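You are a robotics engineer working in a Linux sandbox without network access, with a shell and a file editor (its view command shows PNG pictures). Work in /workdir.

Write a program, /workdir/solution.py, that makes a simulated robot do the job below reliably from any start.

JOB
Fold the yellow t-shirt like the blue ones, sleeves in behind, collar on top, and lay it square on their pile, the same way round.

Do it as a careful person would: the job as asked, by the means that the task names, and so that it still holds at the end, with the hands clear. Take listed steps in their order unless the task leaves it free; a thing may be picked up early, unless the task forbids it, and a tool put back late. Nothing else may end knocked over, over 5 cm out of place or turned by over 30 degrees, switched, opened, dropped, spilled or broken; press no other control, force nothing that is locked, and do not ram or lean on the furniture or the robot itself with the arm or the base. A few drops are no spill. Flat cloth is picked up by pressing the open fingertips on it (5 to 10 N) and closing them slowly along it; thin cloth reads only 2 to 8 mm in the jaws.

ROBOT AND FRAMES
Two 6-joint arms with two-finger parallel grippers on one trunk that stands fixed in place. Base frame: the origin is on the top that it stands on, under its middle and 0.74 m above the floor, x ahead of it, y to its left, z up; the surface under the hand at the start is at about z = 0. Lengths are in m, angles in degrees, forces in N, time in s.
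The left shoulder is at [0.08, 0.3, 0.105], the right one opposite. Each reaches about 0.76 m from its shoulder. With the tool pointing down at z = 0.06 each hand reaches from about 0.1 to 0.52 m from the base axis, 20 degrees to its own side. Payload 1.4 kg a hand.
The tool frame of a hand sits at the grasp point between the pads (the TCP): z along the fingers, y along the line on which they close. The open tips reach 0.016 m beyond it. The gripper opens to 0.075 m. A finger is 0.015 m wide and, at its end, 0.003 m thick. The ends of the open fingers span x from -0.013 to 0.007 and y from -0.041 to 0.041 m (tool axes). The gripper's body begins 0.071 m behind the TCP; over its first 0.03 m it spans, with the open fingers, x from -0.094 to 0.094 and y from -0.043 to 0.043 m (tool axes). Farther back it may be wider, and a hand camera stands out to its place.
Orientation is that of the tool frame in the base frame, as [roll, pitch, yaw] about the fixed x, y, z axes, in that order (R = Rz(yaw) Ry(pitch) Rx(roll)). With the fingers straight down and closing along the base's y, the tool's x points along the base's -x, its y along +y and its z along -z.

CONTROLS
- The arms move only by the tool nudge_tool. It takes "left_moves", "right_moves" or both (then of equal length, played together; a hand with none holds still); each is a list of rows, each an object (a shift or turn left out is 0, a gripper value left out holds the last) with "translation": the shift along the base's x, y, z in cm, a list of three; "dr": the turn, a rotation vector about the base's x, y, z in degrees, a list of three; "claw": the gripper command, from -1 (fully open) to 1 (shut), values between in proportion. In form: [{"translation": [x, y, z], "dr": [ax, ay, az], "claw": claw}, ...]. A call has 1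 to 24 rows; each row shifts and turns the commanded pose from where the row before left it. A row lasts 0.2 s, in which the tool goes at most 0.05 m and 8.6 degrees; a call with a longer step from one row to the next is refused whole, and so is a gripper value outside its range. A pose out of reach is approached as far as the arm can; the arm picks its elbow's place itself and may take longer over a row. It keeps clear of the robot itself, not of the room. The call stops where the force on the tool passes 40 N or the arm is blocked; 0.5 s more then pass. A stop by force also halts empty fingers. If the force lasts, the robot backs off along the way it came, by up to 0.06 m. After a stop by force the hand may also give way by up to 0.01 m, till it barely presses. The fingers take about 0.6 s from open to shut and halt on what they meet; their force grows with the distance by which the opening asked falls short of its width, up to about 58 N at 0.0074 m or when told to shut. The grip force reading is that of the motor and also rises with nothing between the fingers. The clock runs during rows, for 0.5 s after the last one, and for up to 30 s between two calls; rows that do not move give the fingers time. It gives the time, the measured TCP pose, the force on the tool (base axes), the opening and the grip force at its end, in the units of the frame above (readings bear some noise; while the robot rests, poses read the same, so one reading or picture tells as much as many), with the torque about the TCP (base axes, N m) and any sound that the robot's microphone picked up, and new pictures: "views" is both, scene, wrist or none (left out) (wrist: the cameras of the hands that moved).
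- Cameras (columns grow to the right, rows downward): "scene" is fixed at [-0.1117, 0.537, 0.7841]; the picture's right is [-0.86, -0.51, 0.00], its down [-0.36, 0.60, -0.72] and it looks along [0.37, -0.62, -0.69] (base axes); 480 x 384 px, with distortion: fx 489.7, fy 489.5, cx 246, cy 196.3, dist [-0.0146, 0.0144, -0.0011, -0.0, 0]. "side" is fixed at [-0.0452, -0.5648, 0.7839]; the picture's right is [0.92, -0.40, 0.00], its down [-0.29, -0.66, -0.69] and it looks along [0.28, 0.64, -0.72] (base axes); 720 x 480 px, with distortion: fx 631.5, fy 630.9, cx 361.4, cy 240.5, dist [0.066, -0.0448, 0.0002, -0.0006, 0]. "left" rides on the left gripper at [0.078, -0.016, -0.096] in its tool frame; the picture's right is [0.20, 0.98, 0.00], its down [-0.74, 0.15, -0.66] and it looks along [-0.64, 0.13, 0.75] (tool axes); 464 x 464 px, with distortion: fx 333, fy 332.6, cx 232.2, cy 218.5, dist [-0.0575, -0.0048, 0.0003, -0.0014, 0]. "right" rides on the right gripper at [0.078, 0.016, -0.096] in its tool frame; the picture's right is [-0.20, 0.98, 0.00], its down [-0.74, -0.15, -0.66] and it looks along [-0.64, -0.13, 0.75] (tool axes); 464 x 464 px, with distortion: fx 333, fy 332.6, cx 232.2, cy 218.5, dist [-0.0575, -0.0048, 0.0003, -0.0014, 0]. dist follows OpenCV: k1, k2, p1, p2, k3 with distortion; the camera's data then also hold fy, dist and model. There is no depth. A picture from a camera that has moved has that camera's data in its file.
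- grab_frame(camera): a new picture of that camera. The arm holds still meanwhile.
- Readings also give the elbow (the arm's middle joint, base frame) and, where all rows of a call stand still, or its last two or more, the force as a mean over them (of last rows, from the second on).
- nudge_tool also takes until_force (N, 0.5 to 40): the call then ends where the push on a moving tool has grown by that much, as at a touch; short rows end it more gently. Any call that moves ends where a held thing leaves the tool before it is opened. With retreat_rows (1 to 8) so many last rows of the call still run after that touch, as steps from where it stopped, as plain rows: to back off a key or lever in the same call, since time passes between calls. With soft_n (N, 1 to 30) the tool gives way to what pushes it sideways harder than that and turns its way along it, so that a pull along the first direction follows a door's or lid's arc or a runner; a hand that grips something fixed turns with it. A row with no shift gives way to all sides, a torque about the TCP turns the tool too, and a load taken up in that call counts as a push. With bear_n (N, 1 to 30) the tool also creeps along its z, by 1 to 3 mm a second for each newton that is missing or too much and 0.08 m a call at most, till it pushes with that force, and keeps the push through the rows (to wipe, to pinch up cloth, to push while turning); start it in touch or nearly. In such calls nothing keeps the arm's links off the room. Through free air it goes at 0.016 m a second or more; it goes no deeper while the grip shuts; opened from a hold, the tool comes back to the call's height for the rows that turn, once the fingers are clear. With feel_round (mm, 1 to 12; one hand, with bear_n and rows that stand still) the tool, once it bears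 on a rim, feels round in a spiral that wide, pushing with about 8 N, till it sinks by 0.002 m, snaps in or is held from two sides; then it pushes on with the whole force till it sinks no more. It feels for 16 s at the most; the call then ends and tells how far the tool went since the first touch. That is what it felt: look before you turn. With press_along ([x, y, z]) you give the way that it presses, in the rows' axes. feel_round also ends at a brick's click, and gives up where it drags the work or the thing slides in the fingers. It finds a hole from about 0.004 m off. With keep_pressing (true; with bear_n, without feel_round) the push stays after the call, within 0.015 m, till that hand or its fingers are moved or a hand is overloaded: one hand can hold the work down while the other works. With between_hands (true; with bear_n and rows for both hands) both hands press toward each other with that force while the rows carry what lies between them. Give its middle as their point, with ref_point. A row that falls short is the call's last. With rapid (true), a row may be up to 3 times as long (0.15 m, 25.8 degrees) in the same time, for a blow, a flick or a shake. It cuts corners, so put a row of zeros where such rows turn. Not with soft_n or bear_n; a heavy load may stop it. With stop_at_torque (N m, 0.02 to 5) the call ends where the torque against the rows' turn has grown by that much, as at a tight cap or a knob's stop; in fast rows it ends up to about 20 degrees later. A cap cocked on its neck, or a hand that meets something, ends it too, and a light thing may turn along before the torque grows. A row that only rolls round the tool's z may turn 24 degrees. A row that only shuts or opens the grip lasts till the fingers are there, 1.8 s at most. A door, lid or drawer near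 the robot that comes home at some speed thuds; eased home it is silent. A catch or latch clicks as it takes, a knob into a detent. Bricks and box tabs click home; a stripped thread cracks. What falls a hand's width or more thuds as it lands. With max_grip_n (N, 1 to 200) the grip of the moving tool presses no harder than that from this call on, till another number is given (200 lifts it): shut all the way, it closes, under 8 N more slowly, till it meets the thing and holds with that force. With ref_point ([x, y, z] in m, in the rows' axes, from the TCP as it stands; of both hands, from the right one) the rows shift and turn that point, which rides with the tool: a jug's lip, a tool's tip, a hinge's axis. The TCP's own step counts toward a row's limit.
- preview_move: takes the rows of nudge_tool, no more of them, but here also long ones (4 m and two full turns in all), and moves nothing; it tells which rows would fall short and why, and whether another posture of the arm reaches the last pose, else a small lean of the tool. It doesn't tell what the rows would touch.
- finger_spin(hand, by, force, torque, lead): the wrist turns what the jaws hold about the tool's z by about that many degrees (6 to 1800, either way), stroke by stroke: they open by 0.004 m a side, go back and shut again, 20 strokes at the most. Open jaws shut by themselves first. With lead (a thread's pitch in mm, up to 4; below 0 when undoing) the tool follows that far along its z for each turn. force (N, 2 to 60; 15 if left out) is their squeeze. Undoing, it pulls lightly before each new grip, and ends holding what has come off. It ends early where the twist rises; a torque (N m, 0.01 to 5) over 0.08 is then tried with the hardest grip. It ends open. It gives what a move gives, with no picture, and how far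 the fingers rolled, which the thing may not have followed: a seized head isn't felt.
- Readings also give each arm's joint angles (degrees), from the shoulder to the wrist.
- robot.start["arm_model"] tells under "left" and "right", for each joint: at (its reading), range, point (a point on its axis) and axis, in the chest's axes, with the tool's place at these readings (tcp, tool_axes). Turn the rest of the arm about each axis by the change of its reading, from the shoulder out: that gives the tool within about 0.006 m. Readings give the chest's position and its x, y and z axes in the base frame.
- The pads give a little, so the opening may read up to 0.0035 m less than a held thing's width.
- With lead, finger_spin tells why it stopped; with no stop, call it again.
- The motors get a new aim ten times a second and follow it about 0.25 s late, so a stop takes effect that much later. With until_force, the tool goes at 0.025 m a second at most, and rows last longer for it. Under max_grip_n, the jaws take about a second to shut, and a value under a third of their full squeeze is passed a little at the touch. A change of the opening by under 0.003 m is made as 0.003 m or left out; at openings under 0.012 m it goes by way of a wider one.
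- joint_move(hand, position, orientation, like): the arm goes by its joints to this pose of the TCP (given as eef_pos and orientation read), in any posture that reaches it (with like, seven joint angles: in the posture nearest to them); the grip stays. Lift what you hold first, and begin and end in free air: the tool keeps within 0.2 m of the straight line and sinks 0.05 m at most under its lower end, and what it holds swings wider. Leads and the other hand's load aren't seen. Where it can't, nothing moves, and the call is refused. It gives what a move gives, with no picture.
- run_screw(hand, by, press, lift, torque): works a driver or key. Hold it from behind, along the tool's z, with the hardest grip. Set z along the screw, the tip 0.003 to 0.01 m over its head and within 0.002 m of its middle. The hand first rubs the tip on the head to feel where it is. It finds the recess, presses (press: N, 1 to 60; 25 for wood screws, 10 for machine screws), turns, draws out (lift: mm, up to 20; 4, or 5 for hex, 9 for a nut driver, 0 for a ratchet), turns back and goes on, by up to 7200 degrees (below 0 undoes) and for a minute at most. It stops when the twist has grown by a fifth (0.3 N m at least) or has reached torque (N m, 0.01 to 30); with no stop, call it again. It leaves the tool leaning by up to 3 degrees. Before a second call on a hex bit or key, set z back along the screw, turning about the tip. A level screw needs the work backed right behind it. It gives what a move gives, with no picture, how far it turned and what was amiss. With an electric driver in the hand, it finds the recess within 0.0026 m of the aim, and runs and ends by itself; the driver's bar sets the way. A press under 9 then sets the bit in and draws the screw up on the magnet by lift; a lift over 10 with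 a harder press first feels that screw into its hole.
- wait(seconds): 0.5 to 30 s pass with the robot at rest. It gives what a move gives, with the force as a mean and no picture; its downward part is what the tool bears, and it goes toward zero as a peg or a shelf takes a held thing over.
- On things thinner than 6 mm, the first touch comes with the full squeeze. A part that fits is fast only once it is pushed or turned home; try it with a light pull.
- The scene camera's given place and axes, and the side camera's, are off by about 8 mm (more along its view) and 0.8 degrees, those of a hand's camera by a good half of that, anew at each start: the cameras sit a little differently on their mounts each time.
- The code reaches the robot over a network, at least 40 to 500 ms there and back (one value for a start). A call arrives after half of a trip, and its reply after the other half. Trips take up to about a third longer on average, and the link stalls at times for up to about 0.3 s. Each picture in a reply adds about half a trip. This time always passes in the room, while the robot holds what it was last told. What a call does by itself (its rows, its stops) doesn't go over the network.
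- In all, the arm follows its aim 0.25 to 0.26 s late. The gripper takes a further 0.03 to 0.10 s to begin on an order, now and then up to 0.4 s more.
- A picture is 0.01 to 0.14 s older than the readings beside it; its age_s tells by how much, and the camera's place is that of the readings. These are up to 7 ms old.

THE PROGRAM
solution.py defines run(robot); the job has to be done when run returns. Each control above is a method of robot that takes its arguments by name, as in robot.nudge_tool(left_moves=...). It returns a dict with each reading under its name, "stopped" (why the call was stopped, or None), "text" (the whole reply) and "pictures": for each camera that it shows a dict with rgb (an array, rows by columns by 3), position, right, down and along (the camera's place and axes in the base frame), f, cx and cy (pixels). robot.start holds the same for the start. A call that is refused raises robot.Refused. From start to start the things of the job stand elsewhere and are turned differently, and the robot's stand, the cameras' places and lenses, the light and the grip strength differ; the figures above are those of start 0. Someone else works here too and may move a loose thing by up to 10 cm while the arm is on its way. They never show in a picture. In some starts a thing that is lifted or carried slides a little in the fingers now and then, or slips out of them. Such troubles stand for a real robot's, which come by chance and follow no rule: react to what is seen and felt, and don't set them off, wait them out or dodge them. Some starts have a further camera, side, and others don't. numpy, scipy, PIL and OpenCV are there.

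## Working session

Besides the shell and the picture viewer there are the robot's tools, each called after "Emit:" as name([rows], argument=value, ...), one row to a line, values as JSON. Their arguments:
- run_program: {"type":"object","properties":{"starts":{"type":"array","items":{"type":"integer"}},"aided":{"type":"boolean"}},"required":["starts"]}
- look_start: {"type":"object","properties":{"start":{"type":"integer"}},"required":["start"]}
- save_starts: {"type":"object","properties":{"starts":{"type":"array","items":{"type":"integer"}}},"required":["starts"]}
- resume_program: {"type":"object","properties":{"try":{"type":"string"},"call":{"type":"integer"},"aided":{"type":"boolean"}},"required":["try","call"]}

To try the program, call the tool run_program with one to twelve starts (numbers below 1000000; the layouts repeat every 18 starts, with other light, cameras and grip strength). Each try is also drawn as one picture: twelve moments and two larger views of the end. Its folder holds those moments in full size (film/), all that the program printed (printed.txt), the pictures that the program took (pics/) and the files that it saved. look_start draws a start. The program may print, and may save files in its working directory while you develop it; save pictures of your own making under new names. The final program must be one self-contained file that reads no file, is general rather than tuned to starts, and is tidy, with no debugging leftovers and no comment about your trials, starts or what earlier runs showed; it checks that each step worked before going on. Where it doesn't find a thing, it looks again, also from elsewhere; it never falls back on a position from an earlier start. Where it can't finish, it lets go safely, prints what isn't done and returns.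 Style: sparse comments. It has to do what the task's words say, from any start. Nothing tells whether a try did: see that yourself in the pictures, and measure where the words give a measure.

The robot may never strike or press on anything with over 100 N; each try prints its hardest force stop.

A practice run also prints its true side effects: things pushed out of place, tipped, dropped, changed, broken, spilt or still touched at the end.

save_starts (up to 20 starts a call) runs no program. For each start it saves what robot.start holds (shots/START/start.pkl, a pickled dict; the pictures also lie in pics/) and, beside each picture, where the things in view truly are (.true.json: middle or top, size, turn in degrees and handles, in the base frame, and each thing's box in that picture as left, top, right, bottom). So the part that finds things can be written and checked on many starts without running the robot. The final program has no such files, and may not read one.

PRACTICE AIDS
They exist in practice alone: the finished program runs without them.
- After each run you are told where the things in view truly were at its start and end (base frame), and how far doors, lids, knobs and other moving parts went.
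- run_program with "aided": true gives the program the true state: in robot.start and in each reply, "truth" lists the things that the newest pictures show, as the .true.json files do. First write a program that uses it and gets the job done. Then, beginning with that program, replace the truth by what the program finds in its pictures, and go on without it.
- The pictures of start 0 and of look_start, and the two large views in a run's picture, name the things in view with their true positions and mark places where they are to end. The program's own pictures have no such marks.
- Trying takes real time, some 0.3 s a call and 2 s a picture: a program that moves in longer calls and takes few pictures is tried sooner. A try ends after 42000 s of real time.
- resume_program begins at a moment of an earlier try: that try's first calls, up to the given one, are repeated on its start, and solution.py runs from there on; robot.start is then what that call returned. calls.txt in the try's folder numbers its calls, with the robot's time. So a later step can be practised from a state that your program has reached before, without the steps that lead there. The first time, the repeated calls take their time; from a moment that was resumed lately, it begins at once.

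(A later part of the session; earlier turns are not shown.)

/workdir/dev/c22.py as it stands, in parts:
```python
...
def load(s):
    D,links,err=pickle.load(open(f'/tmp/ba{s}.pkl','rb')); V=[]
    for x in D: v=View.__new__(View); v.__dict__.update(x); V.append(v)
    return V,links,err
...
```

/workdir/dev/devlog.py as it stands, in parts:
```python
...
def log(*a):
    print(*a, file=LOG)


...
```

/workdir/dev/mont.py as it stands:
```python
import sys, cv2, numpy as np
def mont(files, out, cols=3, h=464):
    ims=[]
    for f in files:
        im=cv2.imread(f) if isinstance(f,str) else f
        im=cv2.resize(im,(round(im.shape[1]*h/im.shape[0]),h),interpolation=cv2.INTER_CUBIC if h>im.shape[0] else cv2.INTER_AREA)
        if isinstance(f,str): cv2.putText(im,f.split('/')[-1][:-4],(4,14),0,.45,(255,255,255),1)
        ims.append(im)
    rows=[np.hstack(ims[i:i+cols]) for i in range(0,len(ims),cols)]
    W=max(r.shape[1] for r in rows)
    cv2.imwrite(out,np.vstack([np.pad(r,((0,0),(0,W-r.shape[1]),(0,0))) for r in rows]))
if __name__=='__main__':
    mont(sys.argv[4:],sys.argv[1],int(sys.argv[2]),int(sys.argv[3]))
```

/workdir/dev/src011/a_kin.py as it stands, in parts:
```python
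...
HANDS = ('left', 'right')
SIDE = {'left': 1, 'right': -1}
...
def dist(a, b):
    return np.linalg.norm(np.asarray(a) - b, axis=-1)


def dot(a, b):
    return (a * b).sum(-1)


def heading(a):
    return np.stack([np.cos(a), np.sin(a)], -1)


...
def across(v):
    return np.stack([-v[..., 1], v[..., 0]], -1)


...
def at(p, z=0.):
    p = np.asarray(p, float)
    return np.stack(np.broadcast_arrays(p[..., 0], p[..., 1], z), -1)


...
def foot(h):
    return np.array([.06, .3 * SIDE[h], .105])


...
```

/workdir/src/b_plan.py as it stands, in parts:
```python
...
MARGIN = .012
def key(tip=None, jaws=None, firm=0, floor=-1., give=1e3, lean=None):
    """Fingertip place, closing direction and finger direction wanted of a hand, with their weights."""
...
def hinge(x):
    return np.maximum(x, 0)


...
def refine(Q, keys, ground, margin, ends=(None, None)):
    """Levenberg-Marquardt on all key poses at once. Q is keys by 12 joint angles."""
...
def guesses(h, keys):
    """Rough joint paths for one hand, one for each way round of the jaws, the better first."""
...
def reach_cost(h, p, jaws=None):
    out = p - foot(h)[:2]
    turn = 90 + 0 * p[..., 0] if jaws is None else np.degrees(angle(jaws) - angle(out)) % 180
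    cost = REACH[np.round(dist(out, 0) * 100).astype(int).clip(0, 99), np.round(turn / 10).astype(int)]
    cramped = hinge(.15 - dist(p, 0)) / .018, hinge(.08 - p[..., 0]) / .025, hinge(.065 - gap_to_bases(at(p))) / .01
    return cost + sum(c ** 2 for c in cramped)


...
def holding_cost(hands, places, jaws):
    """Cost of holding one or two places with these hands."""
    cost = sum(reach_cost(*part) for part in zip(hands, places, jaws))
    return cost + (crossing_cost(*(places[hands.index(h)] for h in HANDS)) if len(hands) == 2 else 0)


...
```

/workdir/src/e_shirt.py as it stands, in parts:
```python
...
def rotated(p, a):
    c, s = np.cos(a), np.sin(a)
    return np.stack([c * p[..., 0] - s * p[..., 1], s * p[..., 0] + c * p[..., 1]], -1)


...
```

```bash
cd /workdir && for s in 1 3 4 5 6 8 14 16 17; do echo "== $s"; grep -A2 -E "^(CARRY|HALF)" /tmp/f_start$s/log.txt | grep -E "^(plan|CARRY)" | sed -E 's/array|np.float64|[()]|margin 0.012//g; s/([0-9]\.[0-9]{3})[0-9]+/\1/g; s/.left., .right.|.right., .left.//g' | cut -c1-190 | head -7; done; grep -h -E "^(SIDE|plan)" /tmp/f_start1/log.txt | sed -E 's/array|np.float64|[()]|margin 0.012//g' | head -14 | cut -c1-170
```

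```text
== 1
plan {'left': [0.126, 0.072], 5.0, 'right': [ 0.137, -0.056], 5.0}  cost 13 clear 0.008 0.012 tilt 0.00 jump 19 miss 0.001 at 18 strain 0.000
CARRY True {: 98.253, : 17.556}
plan {'left': [0.301, 0.088], 7.0, 'right': [ 0.313, -0.049], 7.0}  cost 479 clear -0.000 0.040 tilt 0.00 jump 24 miss 0.006 at 22 strain 0.011
plan {'left': [ 0.313, -0.049], 7.0, 'right': [0.301, 0.088], 7.0}  cost 1686 clear -0.097 -0.057 tilt 0.04 jump 71 miss 0.009 at 12 strain 0.016
plan {'left': [0.184, 0.107], 16.0, 'right': [ 0.218, -0.016], 16.0}  cost 34 clear 0.009 0.012 tilt 0.00 jump 14 miss 0.001 at 18 strain 0.001
CARRY True {: 80.798, : 8.370}
plan {'left': [0.335, 0.15 ], 16.0, 'right': [0.372, 0.022], 16.0}  cost 539 clear 0.008 0.020 tilt 0.00 jump 22 miss 0.007 at 22 strain 0.012
== 3
plan {'left': [0.262, 0.177], -94.0, 'right': [0.39 , 0.168], -94.0}  cost 359 clear -0.019 0.011 tilt 0.11 jump 39 miss 0.003 at 4 strain 0.005
plan {'left': [0.39 , 0.168], -94.0, 'right': [0.262, 0.177], -94.0}  cost 180 clear -0.011 0.012 tilt 0.04 jump 23 miss 0.001 at 17 strain 0.002
plan {'left': [0.253, 0.164], -92.0, 'right': [0.381, 0.158], -92.0}  cost 113 clear 0.006 0.023 tilt 0.02 jump 24 miss 0.001 at 17 strain 0.002
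CARRY True {: 431.578, : 47.613}
plan {'left': [0.388, 0.006], -95.0, 'right': [0.239, 0.006], -95.0}  cost 427 clear -0.022 0.012 tilt 0.00 jump 46 miss 0.002 at 5 strain 0.002
plan {'left': [0.239, 0.006], -95.0, 'right': [0.388, 0.006], -95.0}  cost 704 clear -0.038 0.010 tilt 0.00 jump 121 miss 0.010 at 31 strain 0.019
plan {'left': [ 0.481, -0.153], 133.0, 'right': [ 0.372, -0.224], 133.0}  cost 290 clear 0.010 0.022 tilt 0.06 jump 41 miss 0.001 at 0 strain 0.001
== 4
plan {'left': [0.181, 0.105], 14.0, 'right': [ 0.211, -0.019], 14.0}  cost 26 clear 0.009 0.012 tilt 0.00 jump 15 miss 0.001 at 18 strain 0.001
CARRY True {: 85.413, : 10.611}
plan {'left': [0.334, 0.145], 14.0, 'right': [0.366, 0.017], 14.0}  cost 343 clear -0.003 0.025 tilt 0.00 jump 33 miss 0.003 at 22 strain 0.004
plan {'left': [0.366, 0.017], 14.0, 'right': [0.334, 0.145], 14.0}  cost 3885 clear -0.061 0.010 tilt 0.04 jump 78 miss 0.056 at 5 strain 0.098
plan {'left': [0.36 , 0.174], -88.0, 'right': [0.231, 0.174], -88.0}  cost 95 clear 0.000 0.012 tilt 0.01 jump 19 miss 0.002 at 17 strain 0.003
CARRY True {: 128.013, : 91.055}
plan {'left': [0.383, 0.018], -90.0, 'right': [0.233, 0.014], -90.0}  cost 723 clear -0.022 -0.017 tilt 0.00 jump 66 miss 0.007 at 15 strain 0.008
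== 5
plan {'left': [ 0.477, -0.133], 137.0, 'right': [ 0.371, -0.209], 137.0}  cost 138 clear 0.009 0.028 tilt 0.02 jump 39 miss 0.001 at 0 strain 0.001
CARRY True {: 40.711, : 44.916}
plan {'left': [ 0.338, -0.002], 137.0, 'right': [ 0.242, -0.102], 137.0}  cost 647 clear -0.068 0.017 tilt 0.00 jump 60 miss 0.007 at 31 strain 0.012
plan {'left': [ 0.242, -0.102], 137.0, 'right': [ 0.338, -0.002], 137.0}  cost 851 clear -0.025 0.009 tilt 0.06 jump 53 miss 0.012 at 12 strain 0.024
plan {'left': [0.314, 0.196], -62.0, 'right': [0.2  , 0.138], -62.0}  cost 71 clear 0.007 -0.005 tilt 0.00 jump 11 miss 0.002 at 17 strain 0.002
CARRY True {: 349.939, : 24.931}
plan {'left': [0.395, 0.057], -60.0, 'right': [ 0.265, -0.012], -60.0}  cost 418 clear 0.008 0.012 tilt 0.00 jump 34 miss 0.003 at 22 strain 0.005
== 6
plan {'left': [0.307, 0.197], -63.0, 'right': [0.193, 0.138], -63.0}  cost 65 clear 0.008 0.012 tilt 0.00 jump 16 miss 0.001 at 18 strain 0.001
CARRY True {: 331.971, : 22.643}
plan {'left': [0.382, 0.055], -61.0, 'right': [ 0.259, -0.01 ], -61.0}  cost 430 clear -0.019 0.012 tilt 0.00 jump 41 miss 0.007 at 22 strain 0.010
plan {'left': [ 0.259, -0.01 ], -61.0, 'right': [0.382, 0.055], -61.0}  cost 890 clear -0.005 -0.008 tilt 0.01 jump 107 miss 0.020 at 20 strain 0.020
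plan {'left': [0.36 , 0.215], -82.0, 'right': [0.233, 0.198], -82.0}  cost 128 clear -0.019 0.011 tilt 0.01 jump 42 miss 0.008 at 6 strain 0.012
plan {'left': [0.233, 0.198], -82.0, 'right': [0.36 , 0.215], -82.0}  cost 297 clear -0.021 0.004 tilt 0.05 jump 52 miss 0.002 at 18 strain 0.003
plan {'left': [0.306, 0.196], -63.0, 'right': [0.192, 0.138], -63.0}  cost 64 clear 0.007 0.012 tilt 0.00 jump 16 miss 0.001 at 18 strain 0.001
== 8
plan {'left': [0.238, 0.158], -93.0, 'right': [0.366, 0.152], -93.0}  cost 112 clear 0.003 0.019 tilt 0.02 jump 23 miss 0.002 at 4 strain 0.003
CARRY True {: 200.619, : 56.634}
plan {'left': [ 0.36 , -0.008], -90.0, 'right': [0.213, 0.   ], -90.0}  cost 579 clear -0.033 0.011 tilt 0.00 jump 128 miss 0.006 at 32 strain 0.011
plan {'left': [0.213, 0.   ], -90.0, 'right': [ 0.36 , -0.008], -90.0}  cost 477 clear -0.015 0.003 tilt 0.00 jump 126 miss 0.007 at 22 strain 0.013
plan {'left': [ 0.133, -0.104], 55.0, 'right': [ 0.239, -0.176], 55.0}  cost 30 clear 0.004 -0.012 tilt 0.00 jump 13 miss 0.001 at 18 strain 0.001
CARRY True {: 33.613, : 0.100}
plan {'left': [0.219, 0.033], 55.0, 'right': [ 0.339, -0.049], 55.0}  cost 587 clear -0.025 0.012 tilt 0.00 jump 54 miss 0.006 at 31 strain 0.012
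== 14
plan {'left': [ 0.465, -0.124], 134.0, 'right': [ 0.372, -0.212], 134.0}  cost 117 clear 0.010 0.016 tilt 0.03 jump 29 miss 0.001 at 0 strain 0.001
CARRY True {: 25.254, : 378.291}
plan {'left': [ 0.36, -0.  ], 135.0, 'right': [ 0.255, -0.097], 135.0}  cost 2307 clear 0.004 0.017 tilt 0.00 jump 30 miss 0.131 at 22 strain 0.131
plan {'left': [ 0.255, -0.097], 135.0, 'right': [ 0.36, -0.  ], 135.0}  cost 1922 clear -0.060 -0.021 tilt 0.02 jump 85 miss 0.088 at 22 strain 0.091
plan {'left': [0.376, 0.194], -82.0, 'right': [0.248, 0.179], -82.0}  cost 99 clear 0.002 0.011 tilt 0.00 jump 15 miss 0.002 at 17 strain 0.003
CARRY True {: 2.853, : 6.082}
plan {'left': [0.261, 0.02 ], -82.0, 'right': [0.401, 0.039], -82.0}  cost 2550 clear -0.031 -0.016 tilt 0.00 jump 141 miss 0.130 at 22 strain 0.130
== 16
plan {'left': [0.117, 0.052], 5.0, 'right': [ 0.132, -0.075], 5.0}  cost 10 clear 0.009 0.012 tilt 0.00 jump 19 miss 0.000 at 4 strain 0.000
CARRY True {: 89.580, : 33.509}
plan {'left': [0.282, 0.071], 7.0, 'right': [ 0.295, -0.068], 7.0}  cost 713 clear -0.005 0.038 tilt 0.00 jump 34 miss 0.008 at 31 strain 0.012
plan {'left': [ 0.295, -0.068], 7.0, 'right': [0.282, 0.071], 7.0}  cost 1411 clear -0.080 -0.061 tilt 0.04 jump 84 miss 0.010 at 12 strain 0.017
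plan {'left': [ 0.517, -0.056], 146.0, 'right': [ 0.446, -0.163], 146.0}  cost 144 clear 0.010 0.018 tilt 0.10 jump 24 miss 0.001 at 0 strain 0.001
CARRY True {: 0.719, : 99.285}
plan {'left': [0.387, 0.039], 147.0, 'right': [ 0.308, -0.078], 147.0}  cost 271 clear -0.006 0.024 tilt 0.00 jump 27 miss 0.002 at 22 strain 0.004
== 17
plan {'left': [ 0.127, -0.1  ], 53.0, 'right': [ 0.232, -0.173], 53.0}  cost 38 clear 0.010 -0.008 tilt 0.00 jump 15 miss 0.001 at 18 strain 0.001
CARRY True {: 35.847, : 0.321}
plan {'left': [0.225, 0.044], 53.0, 'right': [ 0.343, -0.046], 53.0}  cost 511 clear 0.010 0.019 tilt 0.00 jump 11 miss 0.003 at 31 strain 0.004
CARRY False {: 45.120, : 59.138}
plan {'left': [0.416, 0.243], -98.0, 'right': [0.566, 0.233], -98.0}  cost 1949 clear -0.003 0.008 tilt 0.04 jump 55 miss 0.008 at 0 strain 0.016
plan {'left': [0.566, 0.233], -98.0, 'right': [0.416, 0.243], -98.0}  cost 738 clear -0.022 0.011 tilt 0.04 jump 43 miss 0.004 at 32 strain 0.005
plan {'left': [ 0.465, -0.119], 135.0, 'right': [ 0.374, -0.208], 135.0}  cost 104 clear 0.010 0.017 tilt 0.03 jump 28 miss 0.001 at 0 strain 0.001
plan {'right': [ 0.374, -0.048], 170.0}  cost 25 clear 0.040 0.043 tilt 0.00 jump 21 miss 0.001 at 14 strain 0.000
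plan {'left': [0.168, 0.174], -82.0, 'right': [ 0.298, -0.24 ], 99.0}  cost 27 clear 0.010 0.046 tilt 0.00 jump 17 miss 0.001 at 27 strain 0.001
SIDE LAY cost 45.4 span 0.271 face 1 [0.126 0.019] [0.203 0.279]
plan {'left': [ 0.404, -0.12 ], 123.0, 'right': [ 0.11 , -0.138], 63.0}  cost 105 clear 0.016 0.019 tilt 0.00 jump 27 miss 0.018 at 14 strain 0.018
SIDE LAY cost 51.0 span 0.273 face 1 [-0.125  0.019] [-0.203  0.281]
plan {'left': [0.168, 0.218], -50.0, 'right': [ 0.082, -0.068], 13.0}  cost 72 clear 0.009 0.037 tilt 0.00 jump 21 miss 0.001 at 14 strain 0.000
SIDE LAY cost 67.7 span 0.271 face 1 [-0.12   0.021] [-0.195  0.281]
plan {'left': [0.184, 0.186], -42.0, 'right': [ 0.132, -0.106], 24.0}  cost 76 clear 0.019 0.043 tilt 0.00 jump 18 miss 0.001 at 14 strain 0.000
SIDE LAY cost 79.6 span 0.268 face 1 [0.125 0.018] [0.2   0.275]
plan {'left': [ 0.568, -0.012], 167.0, 'right': [ 0.372, -0.226], 107.0}  cost 157 clear 0.002 0.042 tilt 0.00 jump 34 miss 0.028 at 14 strain 0.029
plan {'left': [ 0.568, -0.012], 167.0, 'right': [ 0.372, -0.226], 107.0}  cost 108 clear 0.008 0.045 tilt 0.00 jump 23 miss 0.004 at 27 strain 0.004
plan {'left': [0.414, 0.234], -100.0, 'right': [0.12, 0.13], -50.0}  cost 3 clear 0.011 0.012 tilt 0.00 jump 12 miss 0.000 at 18 strain 0.000
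plan {'left': [ 0.436, -0.192], 105.0, 'right': [ 0.148, -0.134], 69.0}  cost 31 clear 0.008 0.012 tilt 0.01 jump 18 miss 0.000 at 3 strain 0.000
plan {'left': [0.126, 0.072], 5.0, 'right': [ 0.137, -0.056], 5.0}  cost 13 clear 0.008 0.012 tilt 0.00 jump 19 miss 0.001 at 18 strain 0.000
```

```bash
cd /workdir && cat > dev/c31.py <<'E'
exec(open('/workdir/dev/use.py').read())
th=int(sys.argv[1]); rng=np.random.default_rng(th); out=[]; t0=time.time()
while time.time()-t0<200:
    a=rng.uniform(-50,90); c=np.array([rng.uniform(.12,.56),rng.uniform(-.3,.3)]); u=heading(np.radians(a)); v=across(u)
    P=[c+s*.068*u for s in (1,-1)]
    if holding_cost(HANDS,P,[v]*2)>70: continue
    def K(ln,sc,yaw):
        k={h:[key(at(p,0),rotated(v,yaw),2,lean=at(-ln*SIDE[h]*u+sc*SIDE[h]*v,-1))] for h,p in zip(HANDS,P)}
        return k
    true={h:np.array(k) for h,k in K(.3,0,0).items()}
    for h in HANDS: true[h][:,10]=7
    best=None
    for pat in ((.3,0,0),(0,0,.6),(0,0,-.6)):
        k=K(*pat)
        for pair in product(*[guesses(h,k[h]) for h in HANDS]):
            Q,cost=refine(np.hstack(pair),true,lambda p,s=0:0*p[...,0],MARGIN)
            if best is None or cost<best[1]: best=Q,cost
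    out.append((*c,a,best[1],*best[0][0]))
np.save('/tmp/pairs%d.npy'%th,out); print(len(out))
E
for i in 0 1; do OMP_NUM_THREADS=1 OPENBLAS_NUM_THREADS=1 python3 dev/c31.py $i & done; wait
cat > dev/c32.py <<'E'
exec(open('/workdir/dev/use.py').read())
D=np.vstack([np.load('/tmp/pairs%d.npy'%i) for i in (0,1)]); u=heading(np.radians(D[:,2])); v=across(u); L,R=D[:,:2]+.068*u,D[:,:2]-.068*u
base=reach_cost('left',L,v)+reach_cost('right',R,v); y=np.log(5+D[:,3])
print('now',np.std(np.log(5+holding_cost(HANDS,[L,R],[v]*2))-y))
def gap(p,a,b): return dist(p, a + (b - a) * np.clip(dot(p - a, b - a) / (dot(b - a, b - a) + 1e-9), 0, 1)[..., None])
a,b=foot('left')[:2],foot('right')[:2]
def model(x):
    c=x[3]*base
    for p,f,q in ((L,a,R),(R,b,L)): c=c+(hinge(x[0]+x[1]*hinge(dist(q,b if f is a else a)-x[4])-gap(p,b if f is a else a,q))/x[2])**2
    return c
r=least_squares(lambda x:np.log(5+model(x))-y,[.1,.5,.015,1,.42]); print(r.x,np.std(r.fun))
m=model(r.x)
for lo,hi in ((0,3),(3,8),(8,15),(15,30),(30,60),(60,999)):
    k=(m>=lo)&(m<hi); print(lo,hi,k.sum(),np.percentile(D[k,3],(10,50,90,100)).round())
E
python3 dev/c32.py
```

```text
1038
1024
now 0.5872517830535687
[0.126 0.436 0.036 1.513 0.432] 0.4701894514351223
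0 3 793 [ 0.  0.  3. 27.]
3 8 349 [ 0.  4. 18. 44.]
8 15 250 [ 1.  9. 32. 68.]
15 30 246 [ 5. 19. 39. 73.]
30 60 244 [ 18.  36.  65. 142.]
60 999 180 [ 51. 121. 297. 546.]
```

```bash
cd /workdir; ls; wc -l src/*.py dev/x5.py dev/devlog.py
```

```text
__pycache__
dev
mk.sh
mk2.sh
pics
runs
shots
solution.py
src
start0
v
  136 src/a_kin.py
  221 src/b_plan.py
  301 src/c_cam.py
  259 src/d_rig.py
  201 src/e_shirt.py
  438 src/f_job.py
   50 dev/x5.py
   43 dev/devlog.py
 1649 total
```

```bash
cd /workdir; cat src/a_kin.py src/b_plan.py
```

```text
"""Spreads the yellow t-shirt, folds it and lays it on the pile of blue ones."""
from itertools import combinations, product

import cv2
import numpy as np
from scipy import ndimage
from scipy.optimize import least_squares, minimize
from scipy.spatial.transform import Rotation as Rot

HANDS = ('left', 'right')
SIDE = {'left': 1, 'right': -1}
UP = np.array([0, 0, 1.])


class Unfinished(Exception):
    pass


def unit(v):
    v = np.asarray(v, float)
    return v / (np.linalg.norm(v, axis=-1, keepdims=True) + 1e-12)


def dist(a, b):
    return np.linalg.norm(np.asarray(a) - b, axis=-1)


def dot(a, b):
    return (a * b).sum(-1)


def heading(a):
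    return np.stack([np.cos(a), np.sin(a)], -1)


def angle(v):
    return np.arctan2(v[..., 1], v[..., 0])


def across(v):
    return np.stack([-v[..., 1], v[..., 0]], -1)


def wrap(a, period=2 * np.pi):
    return (a + period / 2) % period - period / 2


def at(p, z=0.):
    p = np.asarray(p, float)
    return np.stack(np.broadcast_arrays(p[..., 0], p[..., 1], z), -1)


# Arm geometry. Joint angles are in degrees, without the fixed third reading.

LOW = np.array([-148, -88, 24, -88, 2, -118.])
HIGH = np.array([173, 118, 175, 88, 178, 118.])
UPPER_ARM, FOREARM, CRANK, WRIST = .264, .245, .06, .074
HAND = np.array([.044, 0, .1663])
TIP = np.array([-.003, 0, .016])
HAND_BALLS = np.array([[-.005, 0, -.002], [-.012, 0, -.045], [-.074, .026, -.076], [-.074, -.026, -.076],
                       [-.015, 0, -.088], [-.045, 0, -.13], [.04, 0, -.105], [.08, 0, -.11]])
RADII = np.array([.02, .03, .021, .021, .04, .033, .018, .023, .028, .05, .06, .05, .05, .06] + [.046] * 3 + [.06] * 3)
BULK = np.array([.021, .021, .04, .03, .018, .025, .025, .04, .04])
BASE = np.array([.05, .122, .062])
POLE = np.array([[-.01, 0, .03, .068], [-.012, 0, .086, .048]] + [[-.022 * i, 0, .1 + .05 * i, .034] for i in range(1, 10)])


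def foot(h):
    return np.array([.06, .3 * SIDE[h], .105])


def forward(h, q):
    """TCP position, tool axes, and the shoulder, elbow, two wrist centres and wrist bracket."""
    s = SIDE[h]
    q = np.radians(q)[..., None]
    out = at(heading(-s * q[..., 0, 0]))
    left = np.cross(UP, out)

    def link(a):
        return np.sin(a) * out + np.cos(a) * UP

    shoulder = foot(h) + .02 * out
    elbow = shoulder + UPPER_ARM * link(q[..., 1, :])
    a = q[..., 1, :] + q[..., 2, :]
    wrist = elbow + FOREARM * link(a) + CRANK * link(a - np.pi / 2)
    a = a + q[..., 3, :]
    palm = wrist + WRIST * link(a)
    b, c = s * (q[..., 4, :] - np.pi / 2), -s * q[..., 5, :]
    z, x = np.cos(b) * link(a) + np.sin(b) * left, link(a + np.pi / 2)
    x = np.cos(c) * x + np.sin(c) * np.cross(z, x)
    R = np.stack([x, np.cross(z, x), z], -1)
    bracket = palm + .02 * link(a) + .078 * link(a - np.pi / 2)
    return palm + R @ HAND, R, np.stack([shoulder, elbow, wrist, palm, bracket], -2)


def inverse(h, p, R):
    """Joint angles for a TCP pose; out of reach, the elbow comes out straight."""
    s, z = SIDE[h], R[..., 2]
    w = p - R @ HAND - foot(h)
    out = at(heading(angle(w)))
    b = np.arcsin(np.clip(dot(z, np.cross(UP, out)), -1, 1))
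    a = (np.arctan2(dot(z, out), z[..., 2]) + 1.2) % (2 * np.pi) - 1.2
    r, t = dot(w, out) - .02 - WRIST * np.sin(a), w[..., 2] - WRIST * np.cos(a)
    fore = np.hypot(FOREARM, CRANK)
    k = np.arccos(np.clip((r * r + t * t - UPPER_ARM ** 2 - fore ** 2) / (2 * UPPER_ARM * fore), -1, 1))
    q1 = np.arctan2(r, t) - np.arctan2(fore * np.sin(k), UPPER_ARM + fore * np.cos(k))
    q2 = k + np.arctan2(CRANK, FOREARM)
    x = np.cos(a)[..., None] * out - np.sin(a)[..., None] * UP
    c = np.arctan2(dot(R[..., 0], np.cross(z, x)), dot(R[..., 0], x))
    return np.degrees(np.stack([-s * angle(w), q1, q2, a - q1 - q2, s * b + np.pi / 2, -s * c], -1))


def slack(q):
    return np.minimum(q - LOW, HIGH - q)


def balls(p, R, joints):
    shoulder, elbow, wrist, palm, bracket = np.moveaxis(joints, -2, 0)
    arm = [bracket, palm, wrist] + [wrist + (elbow - wrist) * t for t in (.25, .5, .75)]
    arm += [elbow + (shoulder - elbow) * t for t in (0, .28, .56, .82, 1)] + [shoulder - .06 * UP]
    return np.concatenate([p[..., None, :] + HAND_BALLS @ np.swapaxes(R, -1, -2), np.stack(arm, -2)], -2)


def gaps_between(a, b):
    return (dist(a[..., :, None, :], b[..., None, :, :]) - RADII[:, None] - RADII).min(-1)


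def gap_to_bases(p):
    d = np.stack([abs(p[..., 0] - .06), abs(abs(p[..., 1]) - .3), p[..., 2]], -1) - BASE
    return dist(np.maximum(d, 0), 0) + np.minimum(d.max(-1), 0)


def gaps_to_body(a):
    pole = (dist(a[..., :14, None, :], POLE[:, :3]) - RADII[:14, None] - POLE[:, 3]).min(-1)
    own = (dist(a[..., :9, None, :], a[..., None, 15:, :]) - RADII[:9, None] - RADII[15:]).min(-1)
    return np.concatenate([pole, own, gap_to_bases(a[..., :9, :]) - RADII[:9]], -1)


# Motion planning. A move is a list of key poses for both hands, solved together in joint space.

PARKED = np.array([-25, -35, 100, 60, 90, 0.])
MARGIN = .012


def key(tip=None, jaws=None, firm=0, floor=-1., give=1e3, lean=None):
    """Fingertip place, closing direction and finger direction wanted of a hand, with their weights."""
    placed = tip is not None
    weights = np.array([(200, 2, 2, 1.), (1e3, 15, 4, 2), (1e3, 50, 4, 2)][firm] if lean is None else
                       [(200, 4, 12, 3.), (1e3, 8, 15, 3), (1e3, 50, 12, 3)][firm]) * placed
    weights[2] *= jaws is not None
    return np.r_[tip if placed else UP, (1, 0) if jaws is None else unit(jaws), -UP if lean is None else unit(lean),
                 weights, floor, PARKED, 1 / give]


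def idle():
    return key(floor=.14, give=25)


def hinge(x):
    return np.maximum(x, 0)


def aim_errors(q, R, k):
    y = R[..., 1]
    return np.concatenate([k[..., 9:10] * y[..., 2:], k[..., 10:11] * dot(y[..., :2], across(k[..., 3:5]))[..., None],
                           k[..., 11:12] * (R[..., 2] - k[..., 5:8]), hinge(8 - slack(q)),
                           hinge(50 - q[..., 2:3]) / 10], -1)


def arm_errors(h, q, k, ground, margin):
    p, R, joints = forward(h, q)
    tip, b = p + R @ TIP, balls(p, R, joints)
    low = ground(b[..., 2:11, :2], BULK) + BULK + .012 - b[..., 2:11, 2]
    errors = [k[..., 8:9] * (tip - k[..., :3]), aim_errors(q, R, k), 200 * hinge(k[..., 12:13] - tip[..., 2:]),
              (q - k[..., 13:19]) * k[..., 19:], 300 * hinge(margin - gaps_to_body(b)), 300 * hinge(low),
              300 * hinge(.04 - dot(joints[..., 3, :] - foot(h), unit(joints[..., 0, :] - foot(h))))[..., None]]
    return np.concatenate(errors, -1), b


def refine(Q, keys, ground, margin, ends=(None, None)):
    """Levenberg-Marquardt on all key poses at once. Q is keys by 12 joint angles."""
    n = len(Q)
    steps = np.diff(np.eye(n + 2), axis=0)[(ends[0] is None):n + 1 - (ends[1] is None)] / 35
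    pads = [np.zeros(12) if e is None else e for e in ends]

    def errors(Q):
        (e1, b1), (e2, b2) = (arm_errors(h, Q[..., 6 * i:6 * i + 6], keys[h], ground, margin)
                              for i, h in enumerate(HANDS))
        return np.concatenate([e1, e2, 300 * hinge(margin - gaps_between(b1, b2))], -1)

    def jerks(Q):
        return steps @ np.vstack([pads[0], Q, pads[1]])

    def total(Q):
        return (errors(Q) ** 2).sum() + (jerks(Q) ** 2).sum()

    smooth = np.kron(steps[:, 1:-1].T @ steps[:, 1:-1], np.eye(12))
    cost, damping = total(Q), .01
    for _ in range(25):
        e = errors(Q + np.vstack([np.zeros(12), .02 * np.eye(12)])[:, None])
        J = (e[1:] - e[0]).transpose(1, 0, 2) / .02
        H = smooth.copy()
        for i in range(n):
            H[12 * i:12 * i + 12, 12 * i:12 * i + 12] += J[i] @ J[i].T
        slope = (np.einsum('nij,nj->ni', J, e[0]) + steps[:, 1:-1].T @ jerks(Q)).ravel()
        for _ in range(7):
            trial = Q - np.linalg.solve(H + damping * np.eye(12 * n), slope).reshape(n, 12)
            gain = cost - total(trial)
            if gain > 0:
                Q, cost, damping = trial, cost - gain, damping / 4
                break
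            damping *= 5
        if gain < .002 * cost and damping < .01 or gain <= 0:
            break
    return Q, cost


def tool_axes(jaws, tilt, lean=0., towards=None):
    """Fingers down and closing along the azimuth `jaws`, tilted about that line, then leant towards a heading."""
    y = at(heading(jaws))
    z = np.sin(tilt)[..., None] * np.cross(y, UP) - np.cos(tilt)[..., None] * UP
    R = np.stack([np.cross(y, z), np.broadcast_to(y, z.shape), z], -1)
    return R if towards is None else Rot.from_rotvec(lean[:, None] * np.cross(towards, UP)).as_matrix() @ R


def guesses(h, keys):
    """Rough joint paths for one hand, one for each way round of the jaws, the better first."""
    turn, tilt, lean = np.radians(list(product(range(-90, 91, 30), range(-50, 81, 10), range(0, 81, 16)))).T
    found = []
    for flip in (0, np.pi):
        path, total = [], 0
        for k in keys:
            if not k[8]:
                path.append(k[13:19])
                continue
            out = unit(at(k[:2] - foot(h)[:2]))
            R = tool_axes((angle(k[3:5]) if k[10] else angle(out) + np.pi / 2) + flip + turn, tilt, lean, out)
            q = inverse(h, k[:3] - R @ TIP, R)
            cost = (aim_errors(q, R, k) ** 2).sum(-1) + (((q - path[-1]) / 35) ** 2).sum(-1) if path else \
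                (aim_errors(q, R, k) ** 2).sum(-1) + turn ** 2
            path.append(q[cost.argmin()])
            total += cost.min()
        found.append((total, np.clip(path, LOW, HIGH)))
    found.sort(key=lambda f: f[0])
    return [path for total, path in found if total < found[0][0] + 25]


def solve(keys, ground, margin, fine=()):
    """Postures for the keys of one hand or both, with one more halfway to each key listed in `fine`."""
    n = len(next(iter(keys.values())))
    for ks in keys.values():
        for a, b in zip(ks, ks[1:]):
            b[3:5] *= 1 if a[3:5] @ b[3:5] >= 0 else -1
    starts = [guesses(h, keys[h]) if h in keys else [np.tile(PARKED, (n, 1))] for h in HANDS]
    keys = {h: np.array(keys.get(h, [idle()] * n)) for h in HANDS}
    found = [refine(np.hstack(pair), keys, ground, margin) for pair in product(*starts)]
    Q, cost = min(found, key=lambda f: f[1] + 1e4 * hinge(.004 - clearance(between(f[0]))))
    if not len(fine):
        return Q, cost
    return refine(halved(Q, fine), {h: halved(k, fine) for h, k in keys.items()}, ground, margin)


def halved(rows, fine):
    return np.insert(rows, fine, (rows[fine - 1] + rows[fine]) / 2, 0)


def between(Q):
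    return np.linspace(Q, Q[np.r_[1:len(Q), -1]], 4, endpoint=False)


def tips(Q):
    poses = [forward(h, Q[..., 6 * i:6 * i + 6]) for i, h in enumerate(HANDS)]
    return np.stack([p + R @ TIP for p, R, _ in poses], -2)


def clearance(Q):
    a, b = (balls(*forward(h, Q[..., 6 * i:6 * i + 6])) for i, h in enumerate(HANDS))
    limits = slack(Q.reshape(-1, 6)).min()
    return min(gaps_between(a, b).min(), gaps_to_body(a).min(), gaps_to_body(b).min(), limits / 200)


def transit(start, end, ground, margin):
    """A clear joint path between two postures in free air."""
    n = int(abs(end - start).max() / 18) + 2
    t = np.linspace(0, 1, n + 2)[1:-1, None]
    heights = np.minimum(tips(start)[:, 2], tips(end)[:, 2])
    keys = {h: np.array([key(floor=min(z, .14))] * n) for h, z in zip(HANDS, heights)}
    best = None
    for detour in (0, .7):
        bulge = detour * np.sin(np.pi * t)
        Q = (start + (end - start) * t) * (1 - bulge) + np.tile(PARKED, 2) * bulge
        Q, cost = refine(Q, keys, ground, margin + .01, (start, end))
        if best is None or cost < best[1]:
            best = Q, cost
        if clearance(Q) > margin:
            break
    return np.vstack([best[0], end])


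def reach_table():
    """How awkward a level pinch is, by distance from the arm's foot and by the jaws' angle to that line."""
    r, jaws, tilt = np.meshgrid(np.arange(0, 1, .01), np.radians(np.arange(0, 181, 10)),
                                np.radians(np.arange(-28, 37, 4)), indexing='ij')
    cost = 99.
    for turn, flip in product((0, -.3, .3, -.6, .6), (0, np.pi)):
        R = tool_axes(jaws + turn + flip, tilt)
        q = inverse('left', at(foot('left')[:2] + r[..., None] * (1, 0)) - R @ TIP, R)
        awkward = (tilt / .65) ** 2 + 4 * turn ** 2 + hinge(8 - slack(q).min(-1)) / 2
        awkward[:26] += (hinge(MARGIN - gaps_to_body(balls(*forward('left', q[:26]))).min(-1)) / .006) ** 2
        cost = np.minimum(cost, awkward.min(-1))
    r = r[..., 0]
    return cost + (hinge(.2 - r) / .06) ** 2 + (hinge(r - .57) / .025) ** 2


REACH = reach_table()


def reach_cost(h, p, jaws=None):
    out = p - foot(h)[:2]
    turn = 90 + 0 * p[..., 0] if jaws is None else np.degrees(angle(jaws) - angle(out)) % 180
    cost = REACH[np.round(dist(out, 0) * 100).astype(int).clip(0, 99), np.round(turn / 10).astype(int)]
    cramped = hinge(.15 - dist(p, 0)) / .018, hinge(.08 - p[..., 0]) / .025, hinge(.065 - gap_to_bases(at(p))) / .01
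    return cost + sum(c ** 2 for c in cramped)


def crossing_cost(left, right):
    """Grows as the arms, reaching for these two places, come in each other's way."""
    def gap(p, a, b):
        return dist(p, a + (b - a) * np.clip(dot(p - a, b - a) / (dot(b - a, b - a) + 1e-9), 0, 1)[..., None])

    a, b = foot('left')[:2], foot('right')[:2]
    apart = np.minimum(gap(left, b, right), gap(right, a, left))
    crossed = (angle(left - a) < angle(right - a)) & (angle(right - b) > angle(left - b))
    return (hinge(np.clip(.75 * dist(left, right), .08, .16) - apart) / .015) ** 2 + 50 * crossed


def holding_cost(hands, places, jaws):
    """Cost of holding one or two places with these hands."""
    cost = sum(reach_cost(*part) for part in zip(hands, places, jaws))
    return cost + (crossing_cost(*(places[hands.index(h)] for h in HANDS)) if len(hands) == 2 else 0)


def choices(count):
    return [HANDS, HANDS[::-1]] if count == 2 else [(h,) for h in HANDS]


def easiest(*stations):
    """Least cost of taking the same hands through stations of (places, jaws)."""
    return np.minimum(*(sum(holding_cost(hands, *s) for s in stations) for hands in choices(len(stations[0][0]))))


def wrist_turn(h, start, jaws, end, turn):
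    """Cost of the wrist's roll for turning the jaws by an angle on the way between two places."""
    bearings = [angle(p - foot(h)[:2]) for p in (start, end)]
    first, roll = wrap(angle(jaws) - bearings[0] + np.pi / 2, np.pi), turn - wrap(bearings[1] - bearings[0])
    most = np.min([np.maximum(abs(first + a), abs(first + a + roll)) for a in (-np.pi, 0, np.pi)], 0)
    return (hinge(most - 1.8) / .1) ** 2
```

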